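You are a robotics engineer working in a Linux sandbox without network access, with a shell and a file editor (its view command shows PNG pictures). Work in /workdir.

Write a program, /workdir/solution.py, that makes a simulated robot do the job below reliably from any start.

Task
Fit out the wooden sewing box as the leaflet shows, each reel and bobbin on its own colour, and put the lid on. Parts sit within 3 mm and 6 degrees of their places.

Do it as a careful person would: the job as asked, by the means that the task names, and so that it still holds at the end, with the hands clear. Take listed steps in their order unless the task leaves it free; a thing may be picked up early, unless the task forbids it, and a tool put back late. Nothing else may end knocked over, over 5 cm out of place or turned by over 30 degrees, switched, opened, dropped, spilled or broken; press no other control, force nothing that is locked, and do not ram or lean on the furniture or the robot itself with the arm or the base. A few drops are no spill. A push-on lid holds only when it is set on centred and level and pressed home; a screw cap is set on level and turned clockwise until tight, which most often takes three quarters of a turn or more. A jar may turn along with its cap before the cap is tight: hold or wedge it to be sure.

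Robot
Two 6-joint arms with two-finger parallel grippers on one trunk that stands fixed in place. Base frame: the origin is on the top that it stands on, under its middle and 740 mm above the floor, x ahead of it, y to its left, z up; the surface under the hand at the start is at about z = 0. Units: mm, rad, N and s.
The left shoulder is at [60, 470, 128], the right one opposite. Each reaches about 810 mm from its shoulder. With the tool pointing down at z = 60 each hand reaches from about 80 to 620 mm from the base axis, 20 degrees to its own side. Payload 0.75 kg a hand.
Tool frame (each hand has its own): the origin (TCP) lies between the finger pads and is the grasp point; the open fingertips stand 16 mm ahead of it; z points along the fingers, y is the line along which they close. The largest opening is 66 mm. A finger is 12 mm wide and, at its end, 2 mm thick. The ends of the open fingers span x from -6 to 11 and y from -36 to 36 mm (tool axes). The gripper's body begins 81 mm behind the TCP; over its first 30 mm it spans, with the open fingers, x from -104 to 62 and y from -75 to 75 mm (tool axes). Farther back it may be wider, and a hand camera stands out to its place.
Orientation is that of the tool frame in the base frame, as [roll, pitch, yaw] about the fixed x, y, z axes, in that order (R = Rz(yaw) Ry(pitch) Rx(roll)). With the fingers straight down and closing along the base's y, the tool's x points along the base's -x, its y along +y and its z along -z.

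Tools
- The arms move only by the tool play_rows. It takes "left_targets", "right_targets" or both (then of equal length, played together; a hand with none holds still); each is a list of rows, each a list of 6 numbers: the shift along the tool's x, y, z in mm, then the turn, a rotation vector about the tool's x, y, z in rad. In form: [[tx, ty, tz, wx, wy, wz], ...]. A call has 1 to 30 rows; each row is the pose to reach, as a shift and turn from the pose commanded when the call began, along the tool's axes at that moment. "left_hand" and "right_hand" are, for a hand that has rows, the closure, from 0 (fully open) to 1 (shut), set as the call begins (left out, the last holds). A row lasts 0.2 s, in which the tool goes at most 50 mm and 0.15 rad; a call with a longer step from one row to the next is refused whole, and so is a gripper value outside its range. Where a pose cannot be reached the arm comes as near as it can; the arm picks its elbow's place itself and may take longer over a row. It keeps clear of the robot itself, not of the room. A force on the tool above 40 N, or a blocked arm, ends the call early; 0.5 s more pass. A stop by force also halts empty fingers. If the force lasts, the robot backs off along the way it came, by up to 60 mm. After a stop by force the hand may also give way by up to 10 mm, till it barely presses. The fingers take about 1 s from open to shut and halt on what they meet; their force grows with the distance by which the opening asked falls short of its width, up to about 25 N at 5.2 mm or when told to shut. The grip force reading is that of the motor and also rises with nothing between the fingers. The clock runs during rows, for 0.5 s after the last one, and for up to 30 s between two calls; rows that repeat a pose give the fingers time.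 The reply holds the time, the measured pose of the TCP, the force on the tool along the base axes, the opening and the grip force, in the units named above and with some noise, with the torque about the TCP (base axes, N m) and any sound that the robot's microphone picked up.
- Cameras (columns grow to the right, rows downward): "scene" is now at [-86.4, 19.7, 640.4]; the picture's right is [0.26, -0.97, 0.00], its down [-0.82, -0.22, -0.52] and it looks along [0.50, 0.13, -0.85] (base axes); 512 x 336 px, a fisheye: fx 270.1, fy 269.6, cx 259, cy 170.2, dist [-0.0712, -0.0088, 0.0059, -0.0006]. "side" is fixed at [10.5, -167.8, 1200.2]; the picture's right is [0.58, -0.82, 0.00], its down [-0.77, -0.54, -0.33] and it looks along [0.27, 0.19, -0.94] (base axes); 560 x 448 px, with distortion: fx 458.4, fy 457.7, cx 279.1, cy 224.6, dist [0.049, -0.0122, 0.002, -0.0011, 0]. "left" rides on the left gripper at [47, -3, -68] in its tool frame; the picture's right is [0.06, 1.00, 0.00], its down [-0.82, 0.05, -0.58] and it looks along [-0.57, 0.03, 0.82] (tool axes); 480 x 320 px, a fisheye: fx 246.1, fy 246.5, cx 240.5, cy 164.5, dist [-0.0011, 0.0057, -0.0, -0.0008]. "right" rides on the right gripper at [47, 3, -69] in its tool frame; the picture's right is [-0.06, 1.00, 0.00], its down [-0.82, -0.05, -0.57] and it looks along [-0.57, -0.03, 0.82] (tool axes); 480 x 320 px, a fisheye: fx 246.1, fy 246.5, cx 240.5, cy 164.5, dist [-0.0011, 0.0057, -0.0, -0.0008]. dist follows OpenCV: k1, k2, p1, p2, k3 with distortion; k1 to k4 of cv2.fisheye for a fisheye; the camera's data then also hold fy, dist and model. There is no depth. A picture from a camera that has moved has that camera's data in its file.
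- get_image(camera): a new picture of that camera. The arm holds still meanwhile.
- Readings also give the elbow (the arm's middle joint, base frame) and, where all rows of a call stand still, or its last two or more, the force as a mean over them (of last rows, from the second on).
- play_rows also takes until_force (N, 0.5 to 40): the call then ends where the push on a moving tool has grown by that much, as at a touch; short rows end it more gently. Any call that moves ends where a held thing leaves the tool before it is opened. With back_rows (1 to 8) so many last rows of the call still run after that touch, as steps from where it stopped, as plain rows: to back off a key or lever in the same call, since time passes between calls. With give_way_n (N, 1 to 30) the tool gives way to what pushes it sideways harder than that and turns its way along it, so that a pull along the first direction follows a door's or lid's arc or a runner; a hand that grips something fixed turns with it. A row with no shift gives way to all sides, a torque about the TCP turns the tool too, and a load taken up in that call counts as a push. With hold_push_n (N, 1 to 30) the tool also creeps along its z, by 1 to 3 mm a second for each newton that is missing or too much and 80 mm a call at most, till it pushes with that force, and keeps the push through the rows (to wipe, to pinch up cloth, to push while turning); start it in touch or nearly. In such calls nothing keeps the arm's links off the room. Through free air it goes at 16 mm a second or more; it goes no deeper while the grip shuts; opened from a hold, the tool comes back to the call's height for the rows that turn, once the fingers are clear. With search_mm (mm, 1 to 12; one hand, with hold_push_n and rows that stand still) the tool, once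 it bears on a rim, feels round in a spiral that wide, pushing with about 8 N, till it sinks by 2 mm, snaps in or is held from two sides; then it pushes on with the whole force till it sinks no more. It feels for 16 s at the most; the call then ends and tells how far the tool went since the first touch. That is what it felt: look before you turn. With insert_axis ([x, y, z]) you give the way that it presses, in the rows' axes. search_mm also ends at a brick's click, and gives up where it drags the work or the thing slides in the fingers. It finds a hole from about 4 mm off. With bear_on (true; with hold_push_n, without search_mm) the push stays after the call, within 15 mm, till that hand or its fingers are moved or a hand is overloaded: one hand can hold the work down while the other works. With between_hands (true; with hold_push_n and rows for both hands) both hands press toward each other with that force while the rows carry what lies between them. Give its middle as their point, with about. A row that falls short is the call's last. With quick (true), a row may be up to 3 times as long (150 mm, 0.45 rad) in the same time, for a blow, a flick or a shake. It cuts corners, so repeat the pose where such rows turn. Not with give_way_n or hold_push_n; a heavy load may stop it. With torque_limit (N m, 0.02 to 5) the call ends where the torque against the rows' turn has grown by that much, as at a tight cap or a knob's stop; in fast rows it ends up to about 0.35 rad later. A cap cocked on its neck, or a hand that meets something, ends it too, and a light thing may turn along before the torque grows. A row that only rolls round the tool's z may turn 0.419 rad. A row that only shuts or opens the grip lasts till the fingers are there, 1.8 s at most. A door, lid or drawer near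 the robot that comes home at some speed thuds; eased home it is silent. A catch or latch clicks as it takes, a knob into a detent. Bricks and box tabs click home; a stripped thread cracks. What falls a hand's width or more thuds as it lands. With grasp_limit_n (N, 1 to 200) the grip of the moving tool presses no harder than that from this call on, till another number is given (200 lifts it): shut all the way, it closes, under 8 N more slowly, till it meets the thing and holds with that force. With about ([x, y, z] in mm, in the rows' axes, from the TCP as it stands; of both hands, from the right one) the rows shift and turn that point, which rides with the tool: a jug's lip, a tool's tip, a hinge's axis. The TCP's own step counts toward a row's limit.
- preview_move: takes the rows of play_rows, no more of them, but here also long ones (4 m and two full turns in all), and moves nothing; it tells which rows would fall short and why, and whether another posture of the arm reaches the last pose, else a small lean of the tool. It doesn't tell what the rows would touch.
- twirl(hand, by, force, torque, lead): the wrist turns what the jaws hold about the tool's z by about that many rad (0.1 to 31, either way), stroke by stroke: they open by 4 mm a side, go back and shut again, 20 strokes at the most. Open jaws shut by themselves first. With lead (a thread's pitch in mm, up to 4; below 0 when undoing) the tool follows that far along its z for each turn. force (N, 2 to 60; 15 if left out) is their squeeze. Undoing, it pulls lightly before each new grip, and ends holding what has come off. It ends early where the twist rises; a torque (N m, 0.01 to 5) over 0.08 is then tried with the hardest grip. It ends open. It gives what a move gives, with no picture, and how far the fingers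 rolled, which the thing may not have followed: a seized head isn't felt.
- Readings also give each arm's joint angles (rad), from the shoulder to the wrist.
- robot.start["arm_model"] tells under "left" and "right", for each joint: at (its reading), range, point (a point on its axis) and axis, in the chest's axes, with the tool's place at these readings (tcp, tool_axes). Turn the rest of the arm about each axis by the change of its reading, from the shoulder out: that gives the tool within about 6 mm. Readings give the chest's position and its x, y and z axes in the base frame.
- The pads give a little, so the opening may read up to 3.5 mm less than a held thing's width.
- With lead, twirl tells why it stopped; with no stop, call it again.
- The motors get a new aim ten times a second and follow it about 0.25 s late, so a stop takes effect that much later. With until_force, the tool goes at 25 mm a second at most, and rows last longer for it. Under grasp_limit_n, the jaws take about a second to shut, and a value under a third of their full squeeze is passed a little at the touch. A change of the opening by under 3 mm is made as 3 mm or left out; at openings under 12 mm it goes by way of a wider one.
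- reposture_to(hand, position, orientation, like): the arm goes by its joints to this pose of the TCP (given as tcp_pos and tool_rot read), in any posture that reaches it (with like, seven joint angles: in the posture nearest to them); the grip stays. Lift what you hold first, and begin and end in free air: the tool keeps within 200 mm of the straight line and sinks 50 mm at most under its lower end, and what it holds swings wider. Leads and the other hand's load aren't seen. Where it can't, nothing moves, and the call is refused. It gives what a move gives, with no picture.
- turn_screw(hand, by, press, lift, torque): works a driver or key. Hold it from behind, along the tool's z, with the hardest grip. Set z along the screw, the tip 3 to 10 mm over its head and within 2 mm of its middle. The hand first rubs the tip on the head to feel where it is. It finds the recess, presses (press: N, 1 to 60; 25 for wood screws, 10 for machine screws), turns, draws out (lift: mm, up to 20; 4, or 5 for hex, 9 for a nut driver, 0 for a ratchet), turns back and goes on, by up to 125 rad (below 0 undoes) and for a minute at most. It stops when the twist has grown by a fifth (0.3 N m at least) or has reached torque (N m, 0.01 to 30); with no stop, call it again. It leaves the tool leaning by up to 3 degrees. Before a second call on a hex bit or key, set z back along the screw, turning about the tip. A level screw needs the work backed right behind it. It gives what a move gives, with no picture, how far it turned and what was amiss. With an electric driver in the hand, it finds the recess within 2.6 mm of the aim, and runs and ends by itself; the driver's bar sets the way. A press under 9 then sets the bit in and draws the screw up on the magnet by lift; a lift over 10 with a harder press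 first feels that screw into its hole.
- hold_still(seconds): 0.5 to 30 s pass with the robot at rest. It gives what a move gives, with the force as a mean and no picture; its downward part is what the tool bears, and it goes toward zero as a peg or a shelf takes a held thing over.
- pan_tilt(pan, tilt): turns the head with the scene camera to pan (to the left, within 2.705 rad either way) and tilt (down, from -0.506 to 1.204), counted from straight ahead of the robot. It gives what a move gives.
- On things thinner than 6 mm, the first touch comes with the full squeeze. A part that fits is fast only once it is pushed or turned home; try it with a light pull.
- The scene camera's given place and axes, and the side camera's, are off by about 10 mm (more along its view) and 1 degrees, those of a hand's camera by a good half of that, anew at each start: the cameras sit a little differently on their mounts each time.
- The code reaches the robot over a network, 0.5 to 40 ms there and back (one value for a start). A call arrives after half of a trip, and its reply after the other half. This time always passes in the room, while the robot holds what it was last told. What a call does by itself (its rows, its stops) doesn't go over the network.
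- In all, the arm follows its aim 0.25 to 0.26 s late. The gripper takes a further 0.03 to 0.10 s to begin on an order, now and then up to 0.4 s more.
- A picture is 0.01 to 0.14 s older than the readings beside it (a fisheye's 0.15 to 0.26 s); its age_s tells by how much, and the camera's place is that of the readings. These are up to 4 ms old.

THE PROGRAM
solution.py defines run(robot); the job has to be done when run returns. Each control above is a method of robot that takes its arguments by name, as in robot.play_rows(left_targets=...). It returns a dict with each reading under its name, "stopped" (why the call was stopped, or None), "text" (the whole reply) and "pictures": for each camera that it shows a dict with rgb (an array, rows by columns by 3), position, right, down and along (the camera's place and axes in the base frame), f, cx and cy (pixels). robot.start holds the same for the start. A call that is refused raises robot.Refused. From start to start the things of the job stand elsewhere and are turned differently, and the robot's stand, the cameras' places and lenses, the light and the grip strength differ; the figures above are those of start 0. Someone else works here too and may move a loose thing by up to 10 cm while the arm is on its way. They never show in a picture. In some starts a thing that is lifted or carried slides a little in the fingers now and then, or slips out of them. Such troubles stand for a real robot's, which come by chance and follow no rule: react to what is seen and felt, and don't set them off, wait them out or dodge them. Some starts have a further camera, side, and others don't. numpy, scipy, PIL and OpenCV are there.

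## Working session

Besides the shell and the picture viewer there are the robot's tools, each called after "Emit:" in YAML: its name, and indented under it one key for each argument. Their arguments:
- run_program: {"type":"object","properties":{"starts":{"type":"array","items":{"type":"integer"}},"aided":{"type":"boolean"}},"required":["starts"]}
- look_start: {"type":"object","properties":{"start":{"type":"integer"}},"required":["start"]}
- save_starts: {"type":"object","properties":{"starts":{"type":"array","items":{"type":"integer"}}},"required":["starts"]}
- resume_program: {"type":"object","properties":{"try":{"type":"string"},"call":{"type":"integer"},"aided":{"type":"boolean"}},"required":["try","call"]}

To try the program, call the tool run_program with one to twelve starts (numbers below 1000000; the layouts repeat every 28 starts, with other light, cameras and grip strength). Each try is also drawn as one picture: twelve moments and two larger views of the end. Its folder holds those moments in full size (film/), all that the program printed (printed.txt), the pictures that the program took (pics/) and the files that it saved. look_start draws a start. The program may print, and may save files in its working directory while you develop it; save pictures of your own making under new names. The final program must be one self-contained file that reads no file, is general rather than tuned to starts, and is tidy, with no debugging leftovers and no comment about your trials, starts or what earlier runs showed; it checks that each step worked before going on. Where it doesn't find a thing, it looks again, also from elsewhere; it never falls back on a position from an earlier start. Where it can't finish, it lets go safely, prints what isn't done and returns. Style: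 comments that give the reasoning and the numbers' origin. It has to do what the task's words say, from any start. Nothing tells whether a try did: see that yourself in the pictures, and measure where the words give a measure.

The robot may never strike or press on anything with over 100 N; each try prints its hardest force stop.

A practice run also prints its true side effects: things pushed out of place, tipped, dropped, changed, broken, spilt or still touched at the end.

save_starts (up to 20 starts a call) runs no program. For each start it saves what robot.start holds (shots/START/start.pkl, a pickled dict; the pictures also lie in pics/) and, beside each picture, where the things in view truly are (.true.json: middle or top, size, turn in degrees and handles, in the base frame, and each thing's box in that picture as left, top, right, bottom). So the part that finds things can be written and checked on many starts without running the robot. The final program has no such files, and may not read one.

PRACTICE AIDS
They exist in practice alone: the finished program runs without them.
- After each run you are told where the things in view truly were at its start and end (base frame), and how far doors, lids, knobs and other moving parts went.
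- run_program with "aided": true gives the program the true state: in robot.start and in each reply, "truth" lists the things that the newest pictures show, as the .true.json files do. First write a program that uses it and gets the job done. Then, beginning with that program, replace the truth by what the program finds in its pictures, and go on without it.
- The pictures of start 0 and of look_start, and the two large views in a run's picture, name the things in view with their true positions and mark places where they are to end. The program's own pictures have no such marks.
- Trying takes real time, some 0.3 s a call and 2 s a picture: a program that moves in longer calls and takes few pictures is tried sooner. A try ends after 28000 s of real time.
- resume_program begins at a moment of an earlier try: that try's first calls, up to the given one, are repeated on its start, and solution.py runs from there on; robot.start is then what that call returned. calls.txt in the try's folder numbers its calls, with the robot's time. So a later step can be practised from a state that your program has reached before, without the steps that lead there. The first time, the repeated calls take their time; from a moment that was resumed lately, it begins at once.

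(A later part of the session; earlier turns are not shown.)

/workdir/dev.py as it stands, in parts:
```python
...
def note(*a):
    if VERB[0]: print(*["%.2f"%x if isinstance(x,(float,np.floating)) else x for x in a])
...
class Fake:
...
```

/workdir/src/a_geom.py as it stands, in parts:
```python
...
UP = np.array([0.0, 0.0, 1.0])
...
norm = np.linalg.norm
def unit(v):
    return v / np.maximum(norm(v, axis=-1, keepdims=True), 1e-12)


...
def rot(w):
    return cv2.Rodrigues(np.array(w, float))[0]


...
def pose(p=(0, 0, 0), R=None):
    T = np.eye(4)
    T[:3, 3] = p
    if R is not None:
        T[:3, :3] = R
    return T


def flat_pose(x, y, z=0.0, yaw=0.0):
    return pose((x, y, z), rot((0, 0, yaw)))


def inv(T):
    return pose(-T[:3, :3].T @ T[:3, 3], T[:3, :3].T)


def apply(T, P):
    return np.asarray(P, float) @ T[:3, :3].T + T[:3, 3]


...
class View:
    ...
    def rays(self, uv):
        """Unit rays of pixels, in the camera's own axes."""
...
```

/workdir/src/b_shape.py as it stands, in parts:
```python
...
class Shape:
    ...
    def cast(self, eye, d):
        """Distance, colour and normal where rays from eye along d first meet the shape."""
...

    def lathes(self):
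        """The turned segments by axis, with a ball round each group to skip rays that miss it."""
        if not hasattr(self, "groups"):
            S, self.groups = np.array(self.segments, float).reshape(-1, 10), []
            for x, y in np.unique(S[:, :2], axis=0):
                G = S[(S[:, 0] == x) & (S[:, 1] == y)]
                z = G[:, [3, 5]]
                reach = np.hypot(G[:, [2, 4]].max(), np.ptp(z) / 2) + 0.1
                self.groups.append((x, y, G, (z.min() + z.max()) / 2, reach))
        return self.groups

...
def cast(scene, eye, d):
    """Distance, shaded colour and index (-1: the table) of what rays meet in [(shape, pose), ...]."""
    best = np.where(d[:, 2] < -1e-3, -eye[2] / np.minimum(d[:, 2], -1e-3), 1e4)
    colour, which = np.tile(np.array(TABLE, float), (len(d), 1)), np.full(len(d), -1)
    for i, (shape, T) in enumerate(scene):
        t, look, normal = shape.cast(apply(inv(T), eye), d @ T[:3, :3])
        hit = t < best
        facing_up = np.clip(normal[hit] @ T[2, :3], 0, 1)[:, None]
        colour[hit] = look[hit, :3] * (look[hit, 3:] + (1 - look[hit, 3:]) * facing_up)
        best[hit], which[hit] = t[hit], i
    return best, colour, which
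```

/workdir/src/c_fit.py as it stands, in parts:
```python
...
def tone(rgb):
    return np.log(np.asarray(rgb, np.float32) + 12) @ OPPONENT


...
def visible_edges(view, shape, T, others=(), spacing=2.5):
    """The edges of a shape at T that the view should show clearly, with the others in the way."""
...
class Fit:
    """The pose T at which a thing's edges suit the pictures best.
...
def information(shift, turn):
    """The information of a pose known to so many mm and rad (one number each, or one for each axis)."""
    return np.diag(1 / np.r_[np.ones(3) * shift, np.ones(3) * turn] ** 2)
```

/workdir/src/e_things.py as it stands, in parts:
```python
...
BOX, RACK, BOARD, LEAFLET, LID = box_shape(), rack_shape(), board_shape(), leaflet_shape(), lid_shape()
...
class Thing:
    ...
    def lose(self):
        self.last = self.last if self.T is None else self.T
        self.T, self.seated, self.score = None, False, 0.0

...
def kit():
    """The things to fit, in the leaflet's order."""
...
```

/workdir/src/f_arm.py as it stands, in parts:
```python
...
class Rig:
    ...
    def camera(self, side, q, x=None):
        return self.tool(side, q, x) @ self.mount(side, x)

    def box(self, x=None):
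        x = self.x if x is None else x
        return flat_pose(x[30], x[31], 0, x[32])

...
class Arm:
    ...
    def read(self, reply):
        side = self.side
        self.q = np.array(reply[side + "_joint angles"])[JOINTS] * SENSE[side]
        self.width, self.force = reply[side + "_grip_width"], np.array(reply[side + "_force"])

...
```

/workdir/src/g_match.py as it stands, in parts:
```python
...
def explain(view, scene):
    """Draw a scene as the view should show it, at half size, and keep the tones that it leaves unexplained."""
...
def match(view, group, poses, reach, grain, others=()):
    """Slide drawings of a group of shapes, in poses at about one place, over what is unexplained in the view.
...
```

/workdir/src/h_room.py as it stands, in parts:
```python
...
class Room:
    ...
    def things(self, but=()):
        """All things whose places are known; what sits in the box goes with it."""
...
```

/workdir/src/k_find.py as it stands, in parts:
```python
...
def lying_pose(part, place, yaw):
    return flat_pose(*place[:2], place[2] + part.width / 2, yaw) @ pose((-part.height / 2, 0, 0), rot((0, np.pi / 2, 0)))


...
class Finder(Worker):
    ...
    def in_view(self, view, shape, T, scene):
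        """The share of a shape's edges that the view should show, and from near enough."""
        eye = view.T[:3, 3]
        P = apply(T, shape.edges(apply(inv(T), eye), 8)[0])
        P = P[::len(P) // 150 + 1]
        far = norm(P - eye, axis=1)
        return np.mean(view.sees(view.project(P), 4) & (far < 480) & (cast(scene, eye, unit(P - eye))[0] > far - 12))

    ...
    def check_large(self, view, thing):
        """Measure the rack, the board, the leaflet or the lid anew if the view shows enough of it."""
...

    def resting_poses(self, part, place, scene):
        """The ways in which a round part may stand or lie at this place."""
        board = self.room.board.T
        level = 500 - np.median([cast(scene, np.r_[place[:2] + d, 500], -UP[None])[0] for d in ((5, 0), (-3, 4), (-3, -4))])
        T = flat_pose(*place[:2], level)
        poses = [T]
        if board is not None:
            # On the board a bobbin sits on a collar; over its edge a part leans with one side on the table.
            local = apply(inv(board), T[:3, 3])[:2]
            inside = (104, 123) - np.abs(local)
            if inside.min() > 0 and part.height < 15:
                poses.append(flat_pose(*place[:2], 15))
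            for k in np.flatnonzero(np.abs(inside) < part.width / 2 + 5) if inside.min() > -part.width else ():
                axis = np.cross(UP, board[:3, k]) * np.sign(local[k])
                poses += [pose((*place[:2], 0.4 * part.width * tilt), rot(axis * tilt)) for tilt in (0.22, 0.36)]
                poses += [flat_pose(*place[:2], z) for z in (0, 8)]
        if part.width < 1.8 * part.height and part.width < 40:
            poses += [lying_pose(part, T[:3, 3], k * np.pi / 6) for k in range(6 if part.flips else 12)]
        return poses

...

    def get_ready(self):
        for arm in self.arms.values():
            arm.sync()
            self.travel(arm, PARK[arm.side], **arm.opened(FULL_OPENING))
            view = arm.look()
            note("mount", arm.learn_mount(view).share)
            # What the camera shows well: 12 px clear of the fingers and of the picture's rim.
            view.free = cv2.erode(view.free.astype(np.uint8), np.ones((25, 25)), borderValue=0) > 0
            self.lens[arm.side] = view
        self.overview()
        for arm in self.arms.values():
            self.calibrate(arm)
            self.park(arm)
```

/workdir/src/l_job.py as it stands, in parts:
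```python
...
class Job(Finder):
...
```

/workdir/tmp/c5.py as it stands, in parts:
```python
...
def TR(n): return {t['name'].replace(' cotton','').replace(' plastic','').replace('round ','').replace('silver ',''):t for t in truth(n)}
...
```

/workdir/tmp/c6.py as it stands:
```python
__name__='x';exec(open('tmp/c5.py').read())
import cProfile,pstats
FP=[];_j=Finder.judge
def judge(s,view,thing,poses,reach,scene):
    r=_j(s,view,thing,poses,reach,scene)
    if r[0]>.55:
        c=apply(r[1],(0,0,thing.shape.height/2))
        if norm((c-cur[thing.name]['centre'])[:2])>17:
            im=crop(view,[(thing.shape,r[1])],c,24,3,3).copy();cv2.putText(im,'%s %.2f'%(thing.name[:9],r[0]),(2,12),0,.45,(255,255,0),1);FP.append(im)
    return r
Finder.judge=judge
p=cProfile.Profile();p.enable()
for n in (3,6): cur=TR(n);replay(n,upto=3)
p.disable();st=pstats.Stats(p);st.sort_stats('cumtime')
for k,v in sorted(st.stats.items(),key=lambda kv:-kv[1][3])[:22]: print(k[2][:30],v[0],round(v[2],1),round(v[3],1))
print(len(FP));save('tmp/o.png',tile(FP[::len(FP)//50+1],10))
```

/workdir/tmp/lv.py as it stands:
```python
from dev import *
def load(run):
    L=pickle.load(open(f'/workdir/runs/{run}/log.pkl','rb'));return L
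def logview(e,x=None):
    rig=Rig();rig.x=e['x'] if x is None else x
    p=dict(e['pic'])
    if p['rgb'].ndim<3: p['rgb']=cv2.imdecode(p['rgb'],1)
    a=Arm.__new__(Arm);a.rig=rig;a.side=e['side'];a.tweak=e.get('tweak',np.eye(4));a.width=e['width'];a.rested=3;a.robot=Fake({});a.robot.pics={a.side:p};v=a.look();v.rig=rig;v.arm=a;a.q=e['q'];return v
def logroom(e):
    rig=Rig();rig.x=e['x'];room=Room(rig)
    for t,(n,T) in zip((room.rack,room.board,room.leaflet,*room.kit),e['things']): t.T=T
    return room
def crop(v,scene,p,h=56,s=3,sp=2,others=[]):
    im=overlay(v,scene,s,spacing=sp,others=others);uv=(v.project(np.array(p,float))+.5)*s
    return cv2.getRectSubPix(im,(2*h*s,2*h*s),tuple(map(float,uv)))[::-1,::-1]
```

View /workdir/tmp/o.png

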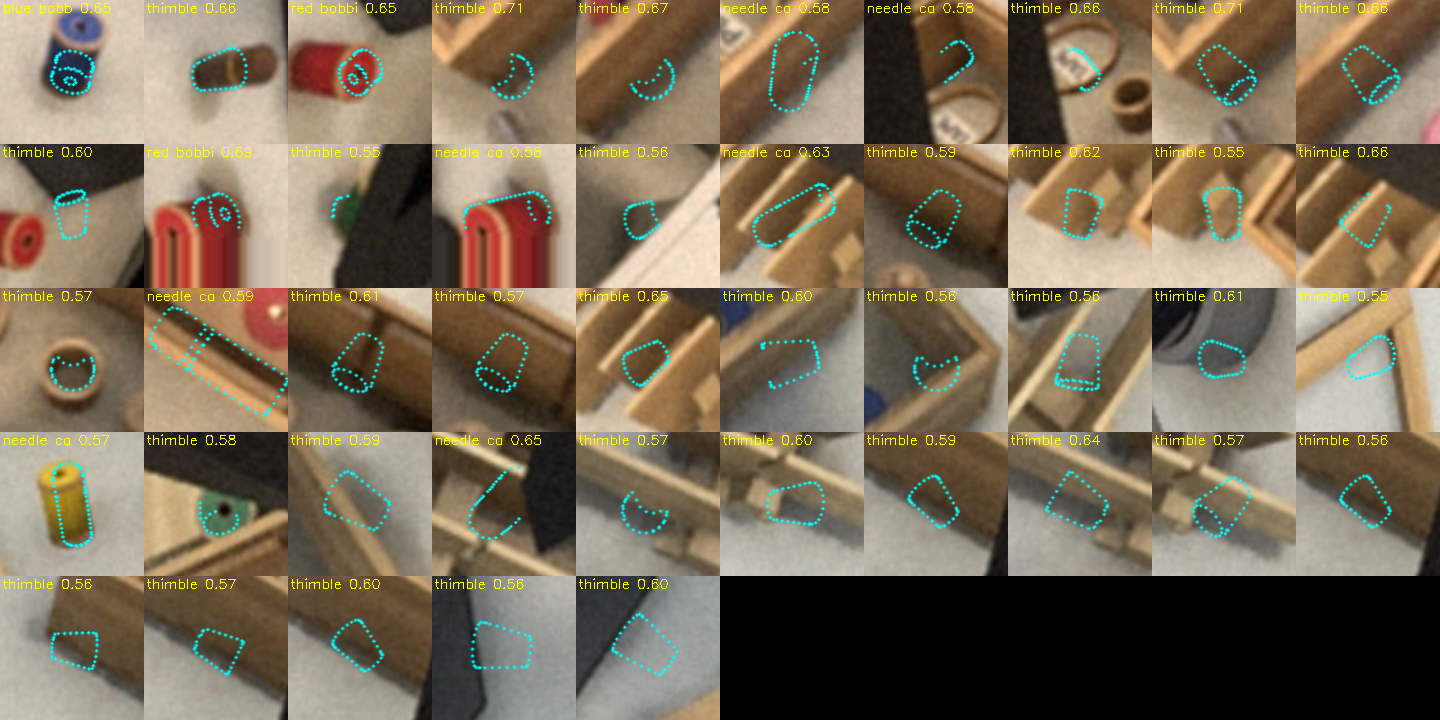

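```bash
cd /workdir; python - <<'EOF'
s=open('src/b_shape.py').read()
s=s.replace('''    def lathes(self):''','''    def ball(self):
        """The middle and radius of a ball round all that can be seen of the shape."""
        if not hasattr(self, "bounds"):
            P = [b[k:k + 3] for b in self.blocks for k in (0, 3)]
            P += [(x + k * r, y + k * r, z) for x, y, r, z in self.rims for k in (-1, 1)]
            self.bounds = (np.min(P, 0) + np.max(P, 0)) / 2, norm(np.ptp(P, axis=0)) / 2 + 2
        return self.bounds

    def lathes(self):''')
a=s.index("        t, look, normal = shape.cast(apply(inv(T), eye), d @ T[:3, :3])")
s=s[:a]+'''        middle, radius = shape.ball()
        to_middle = apply(T, middle) - eye
        near = np.flatnonzero(to_middle @ to_middle - (d @ to_middle) ** 2 < radius ** 2)
        if len(near):
            t, look, normal = shape.cast(apply(inv(T), eye), d[near] @ T[:3, :3])
            hit = t < best[near]
            facing_up = np.clip(normal[hit] @ T[2, :3], 0, 1)[:, None]
            colour[near[hit]] = look[hit, :3] * (look[hit, 3:] + (1 - look[hit, 3:]) * facing_up)
            best[near[hit]], which[near[hit]] = t[hit], i
    return best, colour, which


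'''
open('src/b_shape.py','w').write(s)
s=open('src/k_find.py').read()
a=s.index("    def resting_poses(self");b=s.index("    def get_ready")
s=s[:a]+'''    def resting_poses(self, part, place):
        """The ways in which a round part may stand or lie at this place."""
        room, board = self.room, self.room.board.T
        level = 500 - cast(room.scene([*room.kit[:-1], *room.walls.values()]), np.r_[place[:2], 500] + (4, 4, 0), -UP[None])[0][0]
        level = 8 if 8 < level < 26 and norm(place[:2] - room.box.T[:2, 3]) > 170 else level
        poses = [flat_pose(*place[:2], level)]
        if board is not None:
            # On the board a bobbin sits on a collar; over its edge a part leans with one side on the table.
            local = apply(inv(board), place)[:2]
            inside = (104, 123) - np.abs(local)
            if inside.min() > 0 and part.height < 15:
                poses.append(flat_pose(*place[:2], 15))
            for k in np.flatnonzero(np.abs(inside) < part.width / 2 + 5) if inside.min() > -part.width else ():
                axis = np.cross(UP, board[:3, k]) * np.sign(local[k])
                poses += [pose((*place[:2], 0.4 * part.width * tilt), rot(axis * tilt)) for tilt in (0.22, 0.36)]
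                poses += [flat_pose(*place[:2], 8 - min(level, 8))]
        if part.width < 40:
            poses += [lying_pose(part, (*place[:2], level), k * np.pi / 6) for k in range(6 if part.flips else 12)]
        return poses

    def judge(self, view, thing, poses, reach, scene):
        """The best of these poses for a part, slid by up to reach mm and fitted, with a score from 0 to 1."""
        part, best = thing.shape, (0.0, None)
        grain = np.clip(norm(poses[0][:3, 3] - view.T[:3, 3]) / view.f, part.width / 20, 2.5)
        found = match(view, [(part, np.eye(4))], poses, reach, grain, scene)
        for likeness, T in found[:2]:
            if likeness > max(0.35, found[0][0] - 0.1) and self.in_view(view, part, T, scene) > 0.6:
                fit = Fit(lambda T: [visible_edges(view, part, T, scene, 1.5)], T, information((3, 3, 0.5), (0.06, 0.06, 0.1)), (3, 2))
                score = 0.65 * likeness + 0.35 * fit.share * min(1, fit.count / 25)
                best = max(best, (score, fit.T), key=lambda b: b[0])
        return best

    def blobs(self, view, usable):
        """Small unexplained things in the usable part of a view, the clearest first.

        Gives their pixels, how they differ from the drawing and from their surroundings, and the drawing's tone."""
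        usable = cv2.resize(usable.astype(np.uint8), (view.w, view.h), interpolation=cv2.INTER_NEAREST) * view.free
        weight = cv2.erode(usable, np.ones((5, 5))).astype(np.float32)
        # The difference of two blurs keeps things of a part's size, and drops wide shadows.
        size = np.clip(900 / view.T[2, 3], 2.5, 6)
        near, wide = (cv2.GaussianBlur(view.rest * weight[..., None], (0, 0), s) / (cv2.GaussianBlur(weight, (0, 0), s) + 0.05)[..., None]
                      for s in (size, 4 * size))
        strength = norm((near - wide) * (2, 1, 1), axis=2).astype(np.float32) * weight
        rows, cols = np.nonzero((strength == cv2.dilate(strength, np.ones((int(5 * size) | 1,) * 2))) & (strength > 0.07))
        order = np.argsort(-strength[rows, cols])
        rows, cols = rows[order], cols[order]
        return zip(np.c_[cols, rows].astype(float), near[rows, cols], (near - wide)[rows, cols], view.drawn[rows, cols])

    def notice(self, view, but=(), in_box=()):
        """Check all that should be in a picture, and search it for parts that are missing or have moved.

        Only the things in_box are sought in the box as well: its shadows would pass for the dull ones."""
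        room, eye = self.room, view.T[:3, 3]
        for thing in (room.rack, room.board, room.leaflet, room.kit[-1]):
            if thing.T is not None and not thing.seated and thing not in but:
                self.check_large(view, thing)
        parts = sorted((t for t in room.kit if t.shape.round and not t.seated and t not in but), key=lambda t: -t.shape.width)
        fixed = room.things(parts)
        scene = [(t.shape, t.T) for t in fixed] + [(room.feet, np.eye(4)), *view.others]
        explain(view, scene)
        sure = []
        for thing in [t for t in parts if t.T is not None]:
            others = [(t.shape, t.T) for t in parts if t.T is not None and t is not thing]
            if self.in_view(view, thing.shape, thing.T, scene + others) > 0.85:
                score, T = self.judge(view, thing, [thing.T], 16, scene)
                if score < 0.75:
                    score, T = max((score, T), self.judge(view, thing, self.resting_poses(thing.shape, thing.middle), 16, scene), key=lambda b: b[0])
                note("check", thing.name, score, thing.score)
                if score > 0.45:
                    sure.append(thing)
                    thing.T = T if score > thing.score - 0.1 else thing.T
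                    thing.score = min(0.9, max(score, thing.score) + 0.03)
                else:
                    thing.score -= 0.2
                    if thing.score < 0.45:
                        thing.lose()
        ground = np.isin(view.behind, [-1] + [i for i, t in enumerate(fixed) if t is room.board])
        inside = np.isin(view.behind, [i for i, t in enumerate(fixed) if t is room.box or t.seated or t.shape is LID])
        tries = {thing: 0 for thing in parts}
        for uv, rest, contrast, behind, sought in [(*b, parts) for b in self.blobs(view, ground)] + \\
                [(*b, in_box) for b in (self.blobs(view, inside) if in_box else ())]:
            ray = view.T[:3, :3] @ view.rays(uv)
            place = eye + ray * (cast(scene, eye, ray[None])[0][0] + 14 / ray[2])
            if norm(place - eye) > 470 or not (-50 < place[0] < 760 and -520 < place[1] < 700) or ray[2] > -0.4:
                continue
            if any(norm(np.cross(t.middle - eye, ray)) < max(t.shape.width, t.shape.height) * 0.6 for t in parts if t.score > 0.7 or t in sure):
                continue
            offers = []
            for thing in sought:
                part, expected = thing.shape, tone(np.array(thing.shape.colour) * 0.85) - behind
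                if part.shiny:
                    suits = norm(contrast[1:]) < 0.2 and norm(contrast) < 0.4
                else:
                    suits = unit(rest) @ unit(expected) > 0.8 and norm(rest) > 0.25 * norm(expected)
                if suits and thing not in sure and tries[thing] < 4 and all(norm(place[:2] - p) > 20 for p in thing.not_at):
                    tries[thing] += 1
                    offers.append((*self.judge(view, thing, self.resting_poses(part, place), part.width / 2 + 4, scene), thing))
                    note("offer", thing.name, offers[-1][0], place.round())
            score, T, thing = max(offers, key=lambda o: o[0], default=(0, None, None))
            if score > max(0.62, thing.score if thing else 0):
                middle = apply(T, (0, 0, thing.shape.height / 2))
                for rival in parts:
                    if rival.T is not None and norm(rival.middle - middle) < (rival.shape.width + thing.shape.width) * 0.42:
                        rival.lose()
                thing.T, thing.score = T, score
                sure += [thing] * (score > 0.75)

'''+s[b:]
s=s.replace("sure += [thing] * (score > 0.75)","sure += [thing] if score > 0.75 else []")
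open('src/k_find.py','w').write(s)
EOF
sed -i 's/for n in (3,6): cur=TR(n);replay(n,upto=3)/for n in map(int,sys.argv[1:]): cur=TR(n);replay(n)/; s/r\[0\]>.55/r[0]>.6/; s/\[:22\]/[:0]/; s/^p=cProfile.Profile();p.enable()//; s/^p.disable().*//; s/^for k,v in sorted(st.*//; s#tmp/o.png#tmp/o%s.png#; s#.png.,tile#.png'"'"'%sys.argv[1],tile#' tmp/c6.py; (./py tmp/c6.py 1 3 5 6 10 &  ./py tmp/c6.py 14 15 16 21 23; wait); python -c "
import cv2,numpy as np;cv2.imwrite('tmp/o.png',np.vstack([cv2.imread('tmp/o%d.png'%i) for i in (1,14)]))"
```

```text
1 14s all by 14 long [8. 4.] 1 [1.0, 0.87, 0.0, 0.86] thimble ..XXXXXXXXXXX+++ 0.84 tilt 1/0
14 15s all by 8 long [-2. -3.] 0 [0.48, 0.6, 0.0, 0.91] thimble ....XXXXXXXXXX 0.70 tilt 89/0
15 11s all by 5 long [2. 1.] 0 [1.0, 0.81, 0.56, 0.69] thimble .X++++++++++++ 0.90 tilt 0/0
3 15s all by 9 long [3. 2.] 1 [0.86, 0.84, 0.0, 0.73] tape measure ................ 0.00 tilt -1/0; thimble XXXXXXXXXXXXXXXX 0.79 tilt 91/95
16 15s all by 9 long [8. 1.] 0 [1.0, 0.64, 0.0, 0.82] thimble ........XXXXXXX 0.63 tilt 89/0
5 15s all by 8 long [-2. -1.] 0 [1.0, 0.86, 0.0, 0.8] thimble ...XXXXXXXXXXXXXX 0.72 tilt 1/0
21 14s all by 7 long [-1.  3.] 1 [0.91, 0.54, 0.0, 0.81] thimble .XXXXXXXXXXXXXX 0.77 tilt 85/95
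6 16s all by 11 long [-8.  4.] 0 [0.89, 0.92, 0.0, 0.66] red reel .....XXXXXXXXXX 0.67 tilt 91/0; yellow bobbin ...+XXXXXX+++++ 0.90 tilt 1/0; green bobbin .XXXXXXXXX+++++ 0.87 tilt 0/0; blue bobbin ...+++++++++++X 0.86 tilt 2/0; red bobbin ...XXXXXXXXXXXX 0.88 tilt 89/0; needle case ....XXXXX+++++X 0.87 tilt 3/0; thimble .XXX+++++++++XX 0.73 tilt 89/0
23 9s all by 7 long [3. 3.] 1 [1.0, 0.84, 0.44, 0.65] needle case X++++++++++++ 0.90 tilt 2/0; thimble X...XX+++++++ 0.80 tilt 1/0
82
10 11s all by 3 long [3. 0.] 0 [0.92, 0.82, 0.0, 0.85] 
109
```

View /workdir/tmp/o.png

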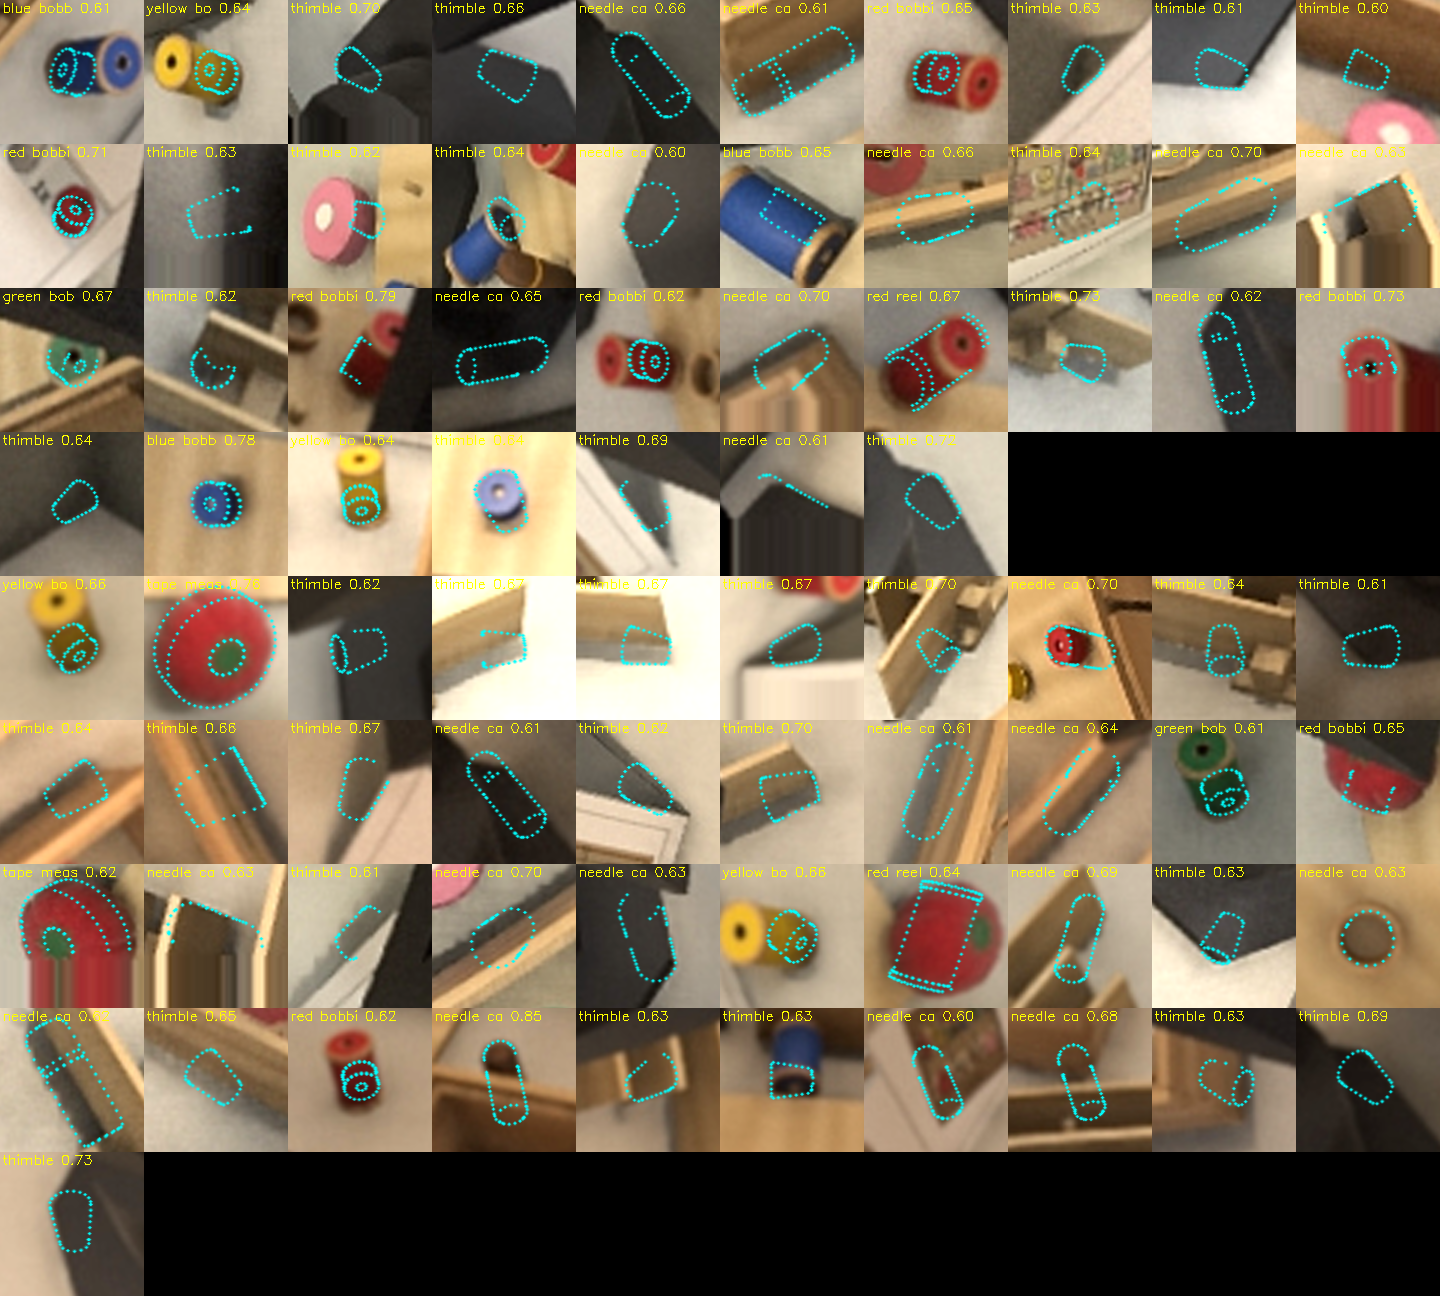

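```bash
cd /workdir; cat > tmp/c7.py <<'EOF'
__name__='x';exec(open('tmp/c5.py').read())
for n in (6,1,16,21):
    D=load(f'018_start{n}');L=D['log'];tr=TR(n);J=Job(Fake(D['start']));room=J.room
    b=tr['wooden sewing box'];print(n,'box err',[(L[i]['x'][30:32]-b['centre'][:2]).round(1) for i in (8,14,-1)],(L[-1]['x'][:15]*np.r_[[1000]*6,1,1,1,1000,1000,1000,1,1,1]).round())
    for i,e in enumerate(L):
        if e['side']!='left' or i<14: continue
        v=logview(e,L[-1]['x']);v.T=v.rig.camera('left',v.q);errs=[];zs=[]
        for th in room.kit[3:-1]:
            t=tr[th.name]
            if t.get('tilt',0) or 'thimble' in th.name: continue
            T=flat_pose(*t['centre'][:2],t['centre'][2]-th.shape.height/2)
            if J.in_view(v,th.shape,T,[])>.95:
                explain(v,[]) if not hasattr(v,'rest') else 0
                s,T2=J.judge(v,th,[T],30,[])
                if s>.7: errs.append((T2-T)[:2,3])
        if errs: print('  ',i,v.q,np.mean(errs,0).round(),np.std(errs,0).round(),len(errs))
EOF
./py tmp/c7.py
```

```text
6 box err [array([-0.7,  8.6]), array([-9.2,  4.4]), array([-8.8,  4.3])] [-16.   0.   5.  72.  50.  55.   0.   6.  -2.   3.   0.  -3.  -0.  -1.   1.]
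   17 [-0.11 -0.42  1.97  0.15  1.57  1.37] [-12.   5.] [1. 1.] 6
   18 [-0.54  0.55  0.75 -0.31  1.8  -1.57] [-11.   5.] [1. 1.] 5
   19 [-1.08  0.1   1.5  -0.19  1.52  1.79] [-10.   4.] [0. 0.] 1
   20 [-0.67  0.47  0.95  0.03  1.6  -0.97] [-10.   6.] [1. 1.] 2
   23 [ 0.05 -0.69  2.2   0.    1.67 -2.52] [-14.   3.] [0. 0.] 1
   24 [-0.81  0.58  0.69 -0.24  1.98 -0.84] [-10.   5.] [0. 1.] 4
   25 [-0.22  0.19  1.37  0.03  1.46 -1.02] [-13.   3.] [0. 0.] 1
   27 [-0.9   0.38  1.1   0.02  1.54 -0.99] [-11.   5.] [0. 0.] 1
   28 [ 0.04  0.19  1.32 -0.3   1.61 -1.52] [-14.   3.] [1. 1.] 4
   29 [-1.02  0.15  1.68 -0.07  1.48 -0.06] [-10.   6.] [1. 0.] 3
   30 [-1.13 -0.05  1.93 -0.04  1.19 -1.17] [-10.   6.] [1. 1.] 3
   31 [-0.67 -0.11  2.07 -0.39  1.07  1.42] [-11.   4.] [0. 0.] 1
   32 [-0.13  0.28  1.54 -0.07  1.23 -0.05] [-12.   5.] [0. 0.] 1
   33 [-0.37  0.27  1.64  0.23  1.11 -1.41] [-10.   0.] [0. 0.] 1
1 box err [array([9. , 6.6]), array([5.9, 3.9]), array([3.2, 5.9])] [-10.   9.   3.  52. -10.  -9.  -3.  -1.  -4.  -2.   6.   1.  -0.  -0.   2.]
   15 [-0.47 -0.36  1.9   0.17  1.62  1.44] [3. 5.] [1. 1.] 7
   16 [ 0.02 -0.08  1.65 -0.2   1.75 -0.71] [0. 6.] [1. 2.] 3
   17 [-1.15  0.12  1.4  -0.28  1.65 -1.45] [4. 4.] [0. 0.] 3
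   18 [-0.55  0.56  0.73 -0.29  1.87 -1.51] [3. 4.] [2. 1.] 5
   23 [ 0.03 -0.7   2.2   0.02  1.73 -2.48] [0. 4.] [0. 0.] 1
   25 [-0.41  0.26  1.27 -0.17  1.64  1.8 ] [3. 4.] [0. 0.] 1
   26 [-1.    0.77  0.42  0.05  1.88 -0.87] [4. 3.] [2. 1.] 3
   29 [-0.4  -0.44  2.3  -0.05  1.5   0.01] [1. 4.] [1. 0.] 6
   30 [-0.62 -0.67  2.45 -0.02  1.34 -1.22] [1. 5.] [0. 1.] 2
   31 [ 0.5  -0.68  2.42 -0.33  1.49  1.95] [-1.  7.] [2. 2.] 3
   32 [-0.39  0.18  1.66 -0.05  1.53  0.01] [0. 5.] [1. 0.] 4
   33 [-0.72 -0.09  2.06  0.27  1.11 -1.46] [2. 3.] [1. 0.] 4
   34 [-0.05 -0.09  2.06 -0.37  1.1   1.48] [1. 7.] [1. 3.] 5
16 box err [array([5.9, 2.4]), array([6.6, 2.8]), array([6.9, 3.2])] [ 10.   0.  -1. -13. -19. -44.   3.   1.   0.  -4.   1.   7.  -0.   1.   1.]
   14 [-0.26 -0.07  1.64 -0.21  1.62 -1.41] [5. 3.] [0. 1.] 4
   16 [-0.22  0.28  1.19 -0.14  1.87 -0.7 ] [5. 3.] [1. 1.] 5
   20 [-1.18 -0.14  1.72  0.24  1.61  1.48] [7. 3.] [0. 0.] 1
   21 [-0.57  0.56  0.73 -0.22  1.88 -1.48] [6. 3.] [0. 1.] 4
   22 [-0.31 -0.1   1.74  0.12  1.46 -0.99] [4. 3.] [0. 0.] 2
   23 [-0.61  0.53  0.85 -0.11  1.8   1.78] [6. 3.] [0. 0.] 2
   28 [-0.78  0.47  1.24  0.02  1.68  0.04] [6. 3.] [0. 0.] 1
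   29 [-1.04  0.18  1.75  0.32  1.16 -1.34] [5. 3.] [1. 1.] 5
   30 [-0.52  0.18  1.75 -0.3   1.15  1.42] [6. 3.] [0. 1.] 2
   31 [-0.52  0.4   1.33  0.02  1.65  0.04] [5. 3.] [0. 0.] 2
   32 [-0.8   0.12  1.81  0.33  1.16 -1.36] [5. 4.] [0. 1.] 4
   33 [-0.24  0.12  1.82 -0.3   1.14  1.44] [6. 3.] [1. 0.] 4
   35 [-0.14  0.12  1.78  0.19  1.41  0.9 ] [5. 3.] [0. 0.] 2
21 box err [array([-1.9,  0.4]), array([-1. ,  1.6]), array([-0.5,  1.2])] [  8.  -5.   1.  -9.  13. -12.   0.   4.   8.   0. -16.   1.   0.   1.   1.]
   14 [-0.22  0.28  1.19 -0.14  1.82 -0.74] [-2.  1.] [1. 0.] 5
   18 [-1.03 -0.39  1.95  0.24  1.61  1.43] [-2.  1.] [0. 0.] 3
   20 [-0.65  0.52  0.89  0.01  1.6   0.  ] [-2.  2.] [0. 0.] 1
   21 [-0.99 -0.35  1.92  0.16  1.73  0.72] [-3.  2.] [0. 1.] 6
   22 [-0.57  0.57  0.73 -0.22  1.85 -1.52] [-2.  1.] [0. 1.] 4
   23 [-0.42  0.23  1.32  0.11  1.5  -0.95] [-2.  2.] [1. 1.] 3
   27 [-0.07 -0.44  2.31  0.    1.48  0.  ] [-0. -0.] [2. 1.] 5
   28 [-0.31 -0.67  2.46  0.05  1.32 -1.25] [-2.  0.] [0. 0.] 2
   29 [ 0.16 -0.68  2.46 -0.02  1.33  1.23] [ 2. -2.] [2. 1.] 5
   30 [-0.77  0.28  1.56  0.01  1.52  0.01] [-2.  2.] [0. 1.] 3
   31 [-1.08  0.03  1.98  0.33  1.06 -1.45] [-0.  4.] [1. 1.] 3
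   32 [-0.46  0.01  1.99 -0.31  1.06  1.46] [-0.  1.] [1. 0.] 2
```

```bash
cd /workdir; ls; wc -l src/*; cat build; cat devhead.py devtail.py
```

```text
build
common.py
dev.py
devhead.py
devtail.py
exp1.py
exp2.py
exp3.py
exp4.py
exp5.py
explib.py
explib2.py
pics
py
runs
shots
solution.py
src
start0
tmp
   141 src/a_geom.py
   169 src/b_shape.py
   133 src/c_fit.py
    60 src/d_chain.py
   193 src/e_things.py
   255 src/f_arm.py
    39 src/g_box.py
    84 src/g_match.py
   106 src/h_room.py
   184 src/i_plan.py
   167 src/j_worker.py
   279 src/k_find.py
   150 src/l_job.py
  1960 total
#!/bin/bash
cd /workdir; cat devhead.py src/[a-y]_*.py $1 devtail.py > solution.py; python -c "import ast;ast.parse(open('solution.py').read())"; python -m pyflakes solution.py 2>/dev/null | grep -v "imported but\|redefinition"
import pickle,time,sys
import numpy as np
np.set_printoptions(suppress=True,linewidth=200,precision=1)
LOG=[];TAG=[''];NOTES=[]
def note(*a):
    s=' '.join('%.2f'%x if isinstance(x,(float,np.floating)) else str(x).replace('np.float64','') for x in a);NOTES.append('%3d '%len(LOG)+s)

_look=Arm.look
def look_logged(a):
    real=a.robot
    class F:
        def get_image(s,camera): s.o=real.get_image(camera=camera);return s.o
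        def play_rows(s,**k): return real.play_rows(**k)
    f=a.robot=F()
    try: v=_look(a)
    finally: a.robot=real
    p=dict(f.o['pictures'][a.side]);p['rgb']=cv2.imencode('.jpg',p['rgb'],[1,97,cv2.IMWRITE_JPEG_SAMPLING_FACTOR,cv2.IMWRITE_JPEG_SAMPLING_FACTOR_444])[1]
    J=JOB[0]
    LOG.append(dict(side=a.side,pic=p,tag=TAG[0],q=a.q,aim=a.aim,width=a.width,x=a.rig.x.copy(),tweak=a.tweak,force=a.force,truth=f.o.get('truth'),hold=a.hold,held=a.held and a.held.name,
        things=[(t.name,t.T) for t in (J.room.rack,J.room.board,J.room.leaflet,*J.room.kit)],seated=[t.seated for t in J.room.kit],walls={k:w.T for k,w in J.room.walls.items()},other=(J.other(a).q,J.other(a).width)));return v
Arm.look=look_logged;JOB=[]
_hv=Finder.head_view
HEAD=[]
def hv(s):
    v=_hv(s);HEAD.append(copy.copy(v));HEAD[-1].smooth=HEAD[-1].others=None;HEAD[-1]=HEAD[-1].__dict__;return v
Finder.head_view=hv
_init=Worker.__init__
def init_logged(s,robot): _init(s,robot);JOB.append(s)
Worker.__init__=init_logged
def from_truth(room,tr):
    by={t.name:t for t in room.kit}
    for t in tr:
        n=t['name'];c=np.array(t['centre'],float);yaw=t['yaw']*DEG
        if 'box' in n: room.rig.put_box(flat_pose(c[0],c[1],0,yaw),5);continue
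        if n=='long divider':
            T=flat_pose(c[0],c[1],8,yaw);by[n].T=T;room.rack.T=T@flat_pose(0,32,-8)
            for th,y in zip(room.kit[1:3],(32,64)): th.T=T@flat_pose(0,y)
            continue
        if n=='short divider': continue
        th=by[n.replace(' cotton','').replace(' plastic','').replace('round ','').replace('silver ','')]
        R=rot((0,0,yaw))@rot((0,t.get('tilt',0)*DEG,0));th.T=pose(c-R[:,2]*th.shape.height/2,R)
    a,b=by['red bobbin'].T[:3,3],by['blue bobbin'].T[:3,3];d=b-a;m=(a+b)/2
    room.board.T=flat_pose(m[0],m[1],0,np.arctan2(d[1],d[0])-np.pi/2)@flat_pose(-8,0)
_run=globals().get('run')
def run(robot):
    t0=time.process_time()
    try: (globals().get('run2') or _run)(robot)
    finally:
        pickle.dump(dict(log=LOG,head=HEAD,start=robot.start),open('log.pkl','wb'));open('notes.txt','w').write('\n'.join(NOTES)+'\n');print('cpu',round(time.process_time()-t0),'pictures',len(LOG))
```

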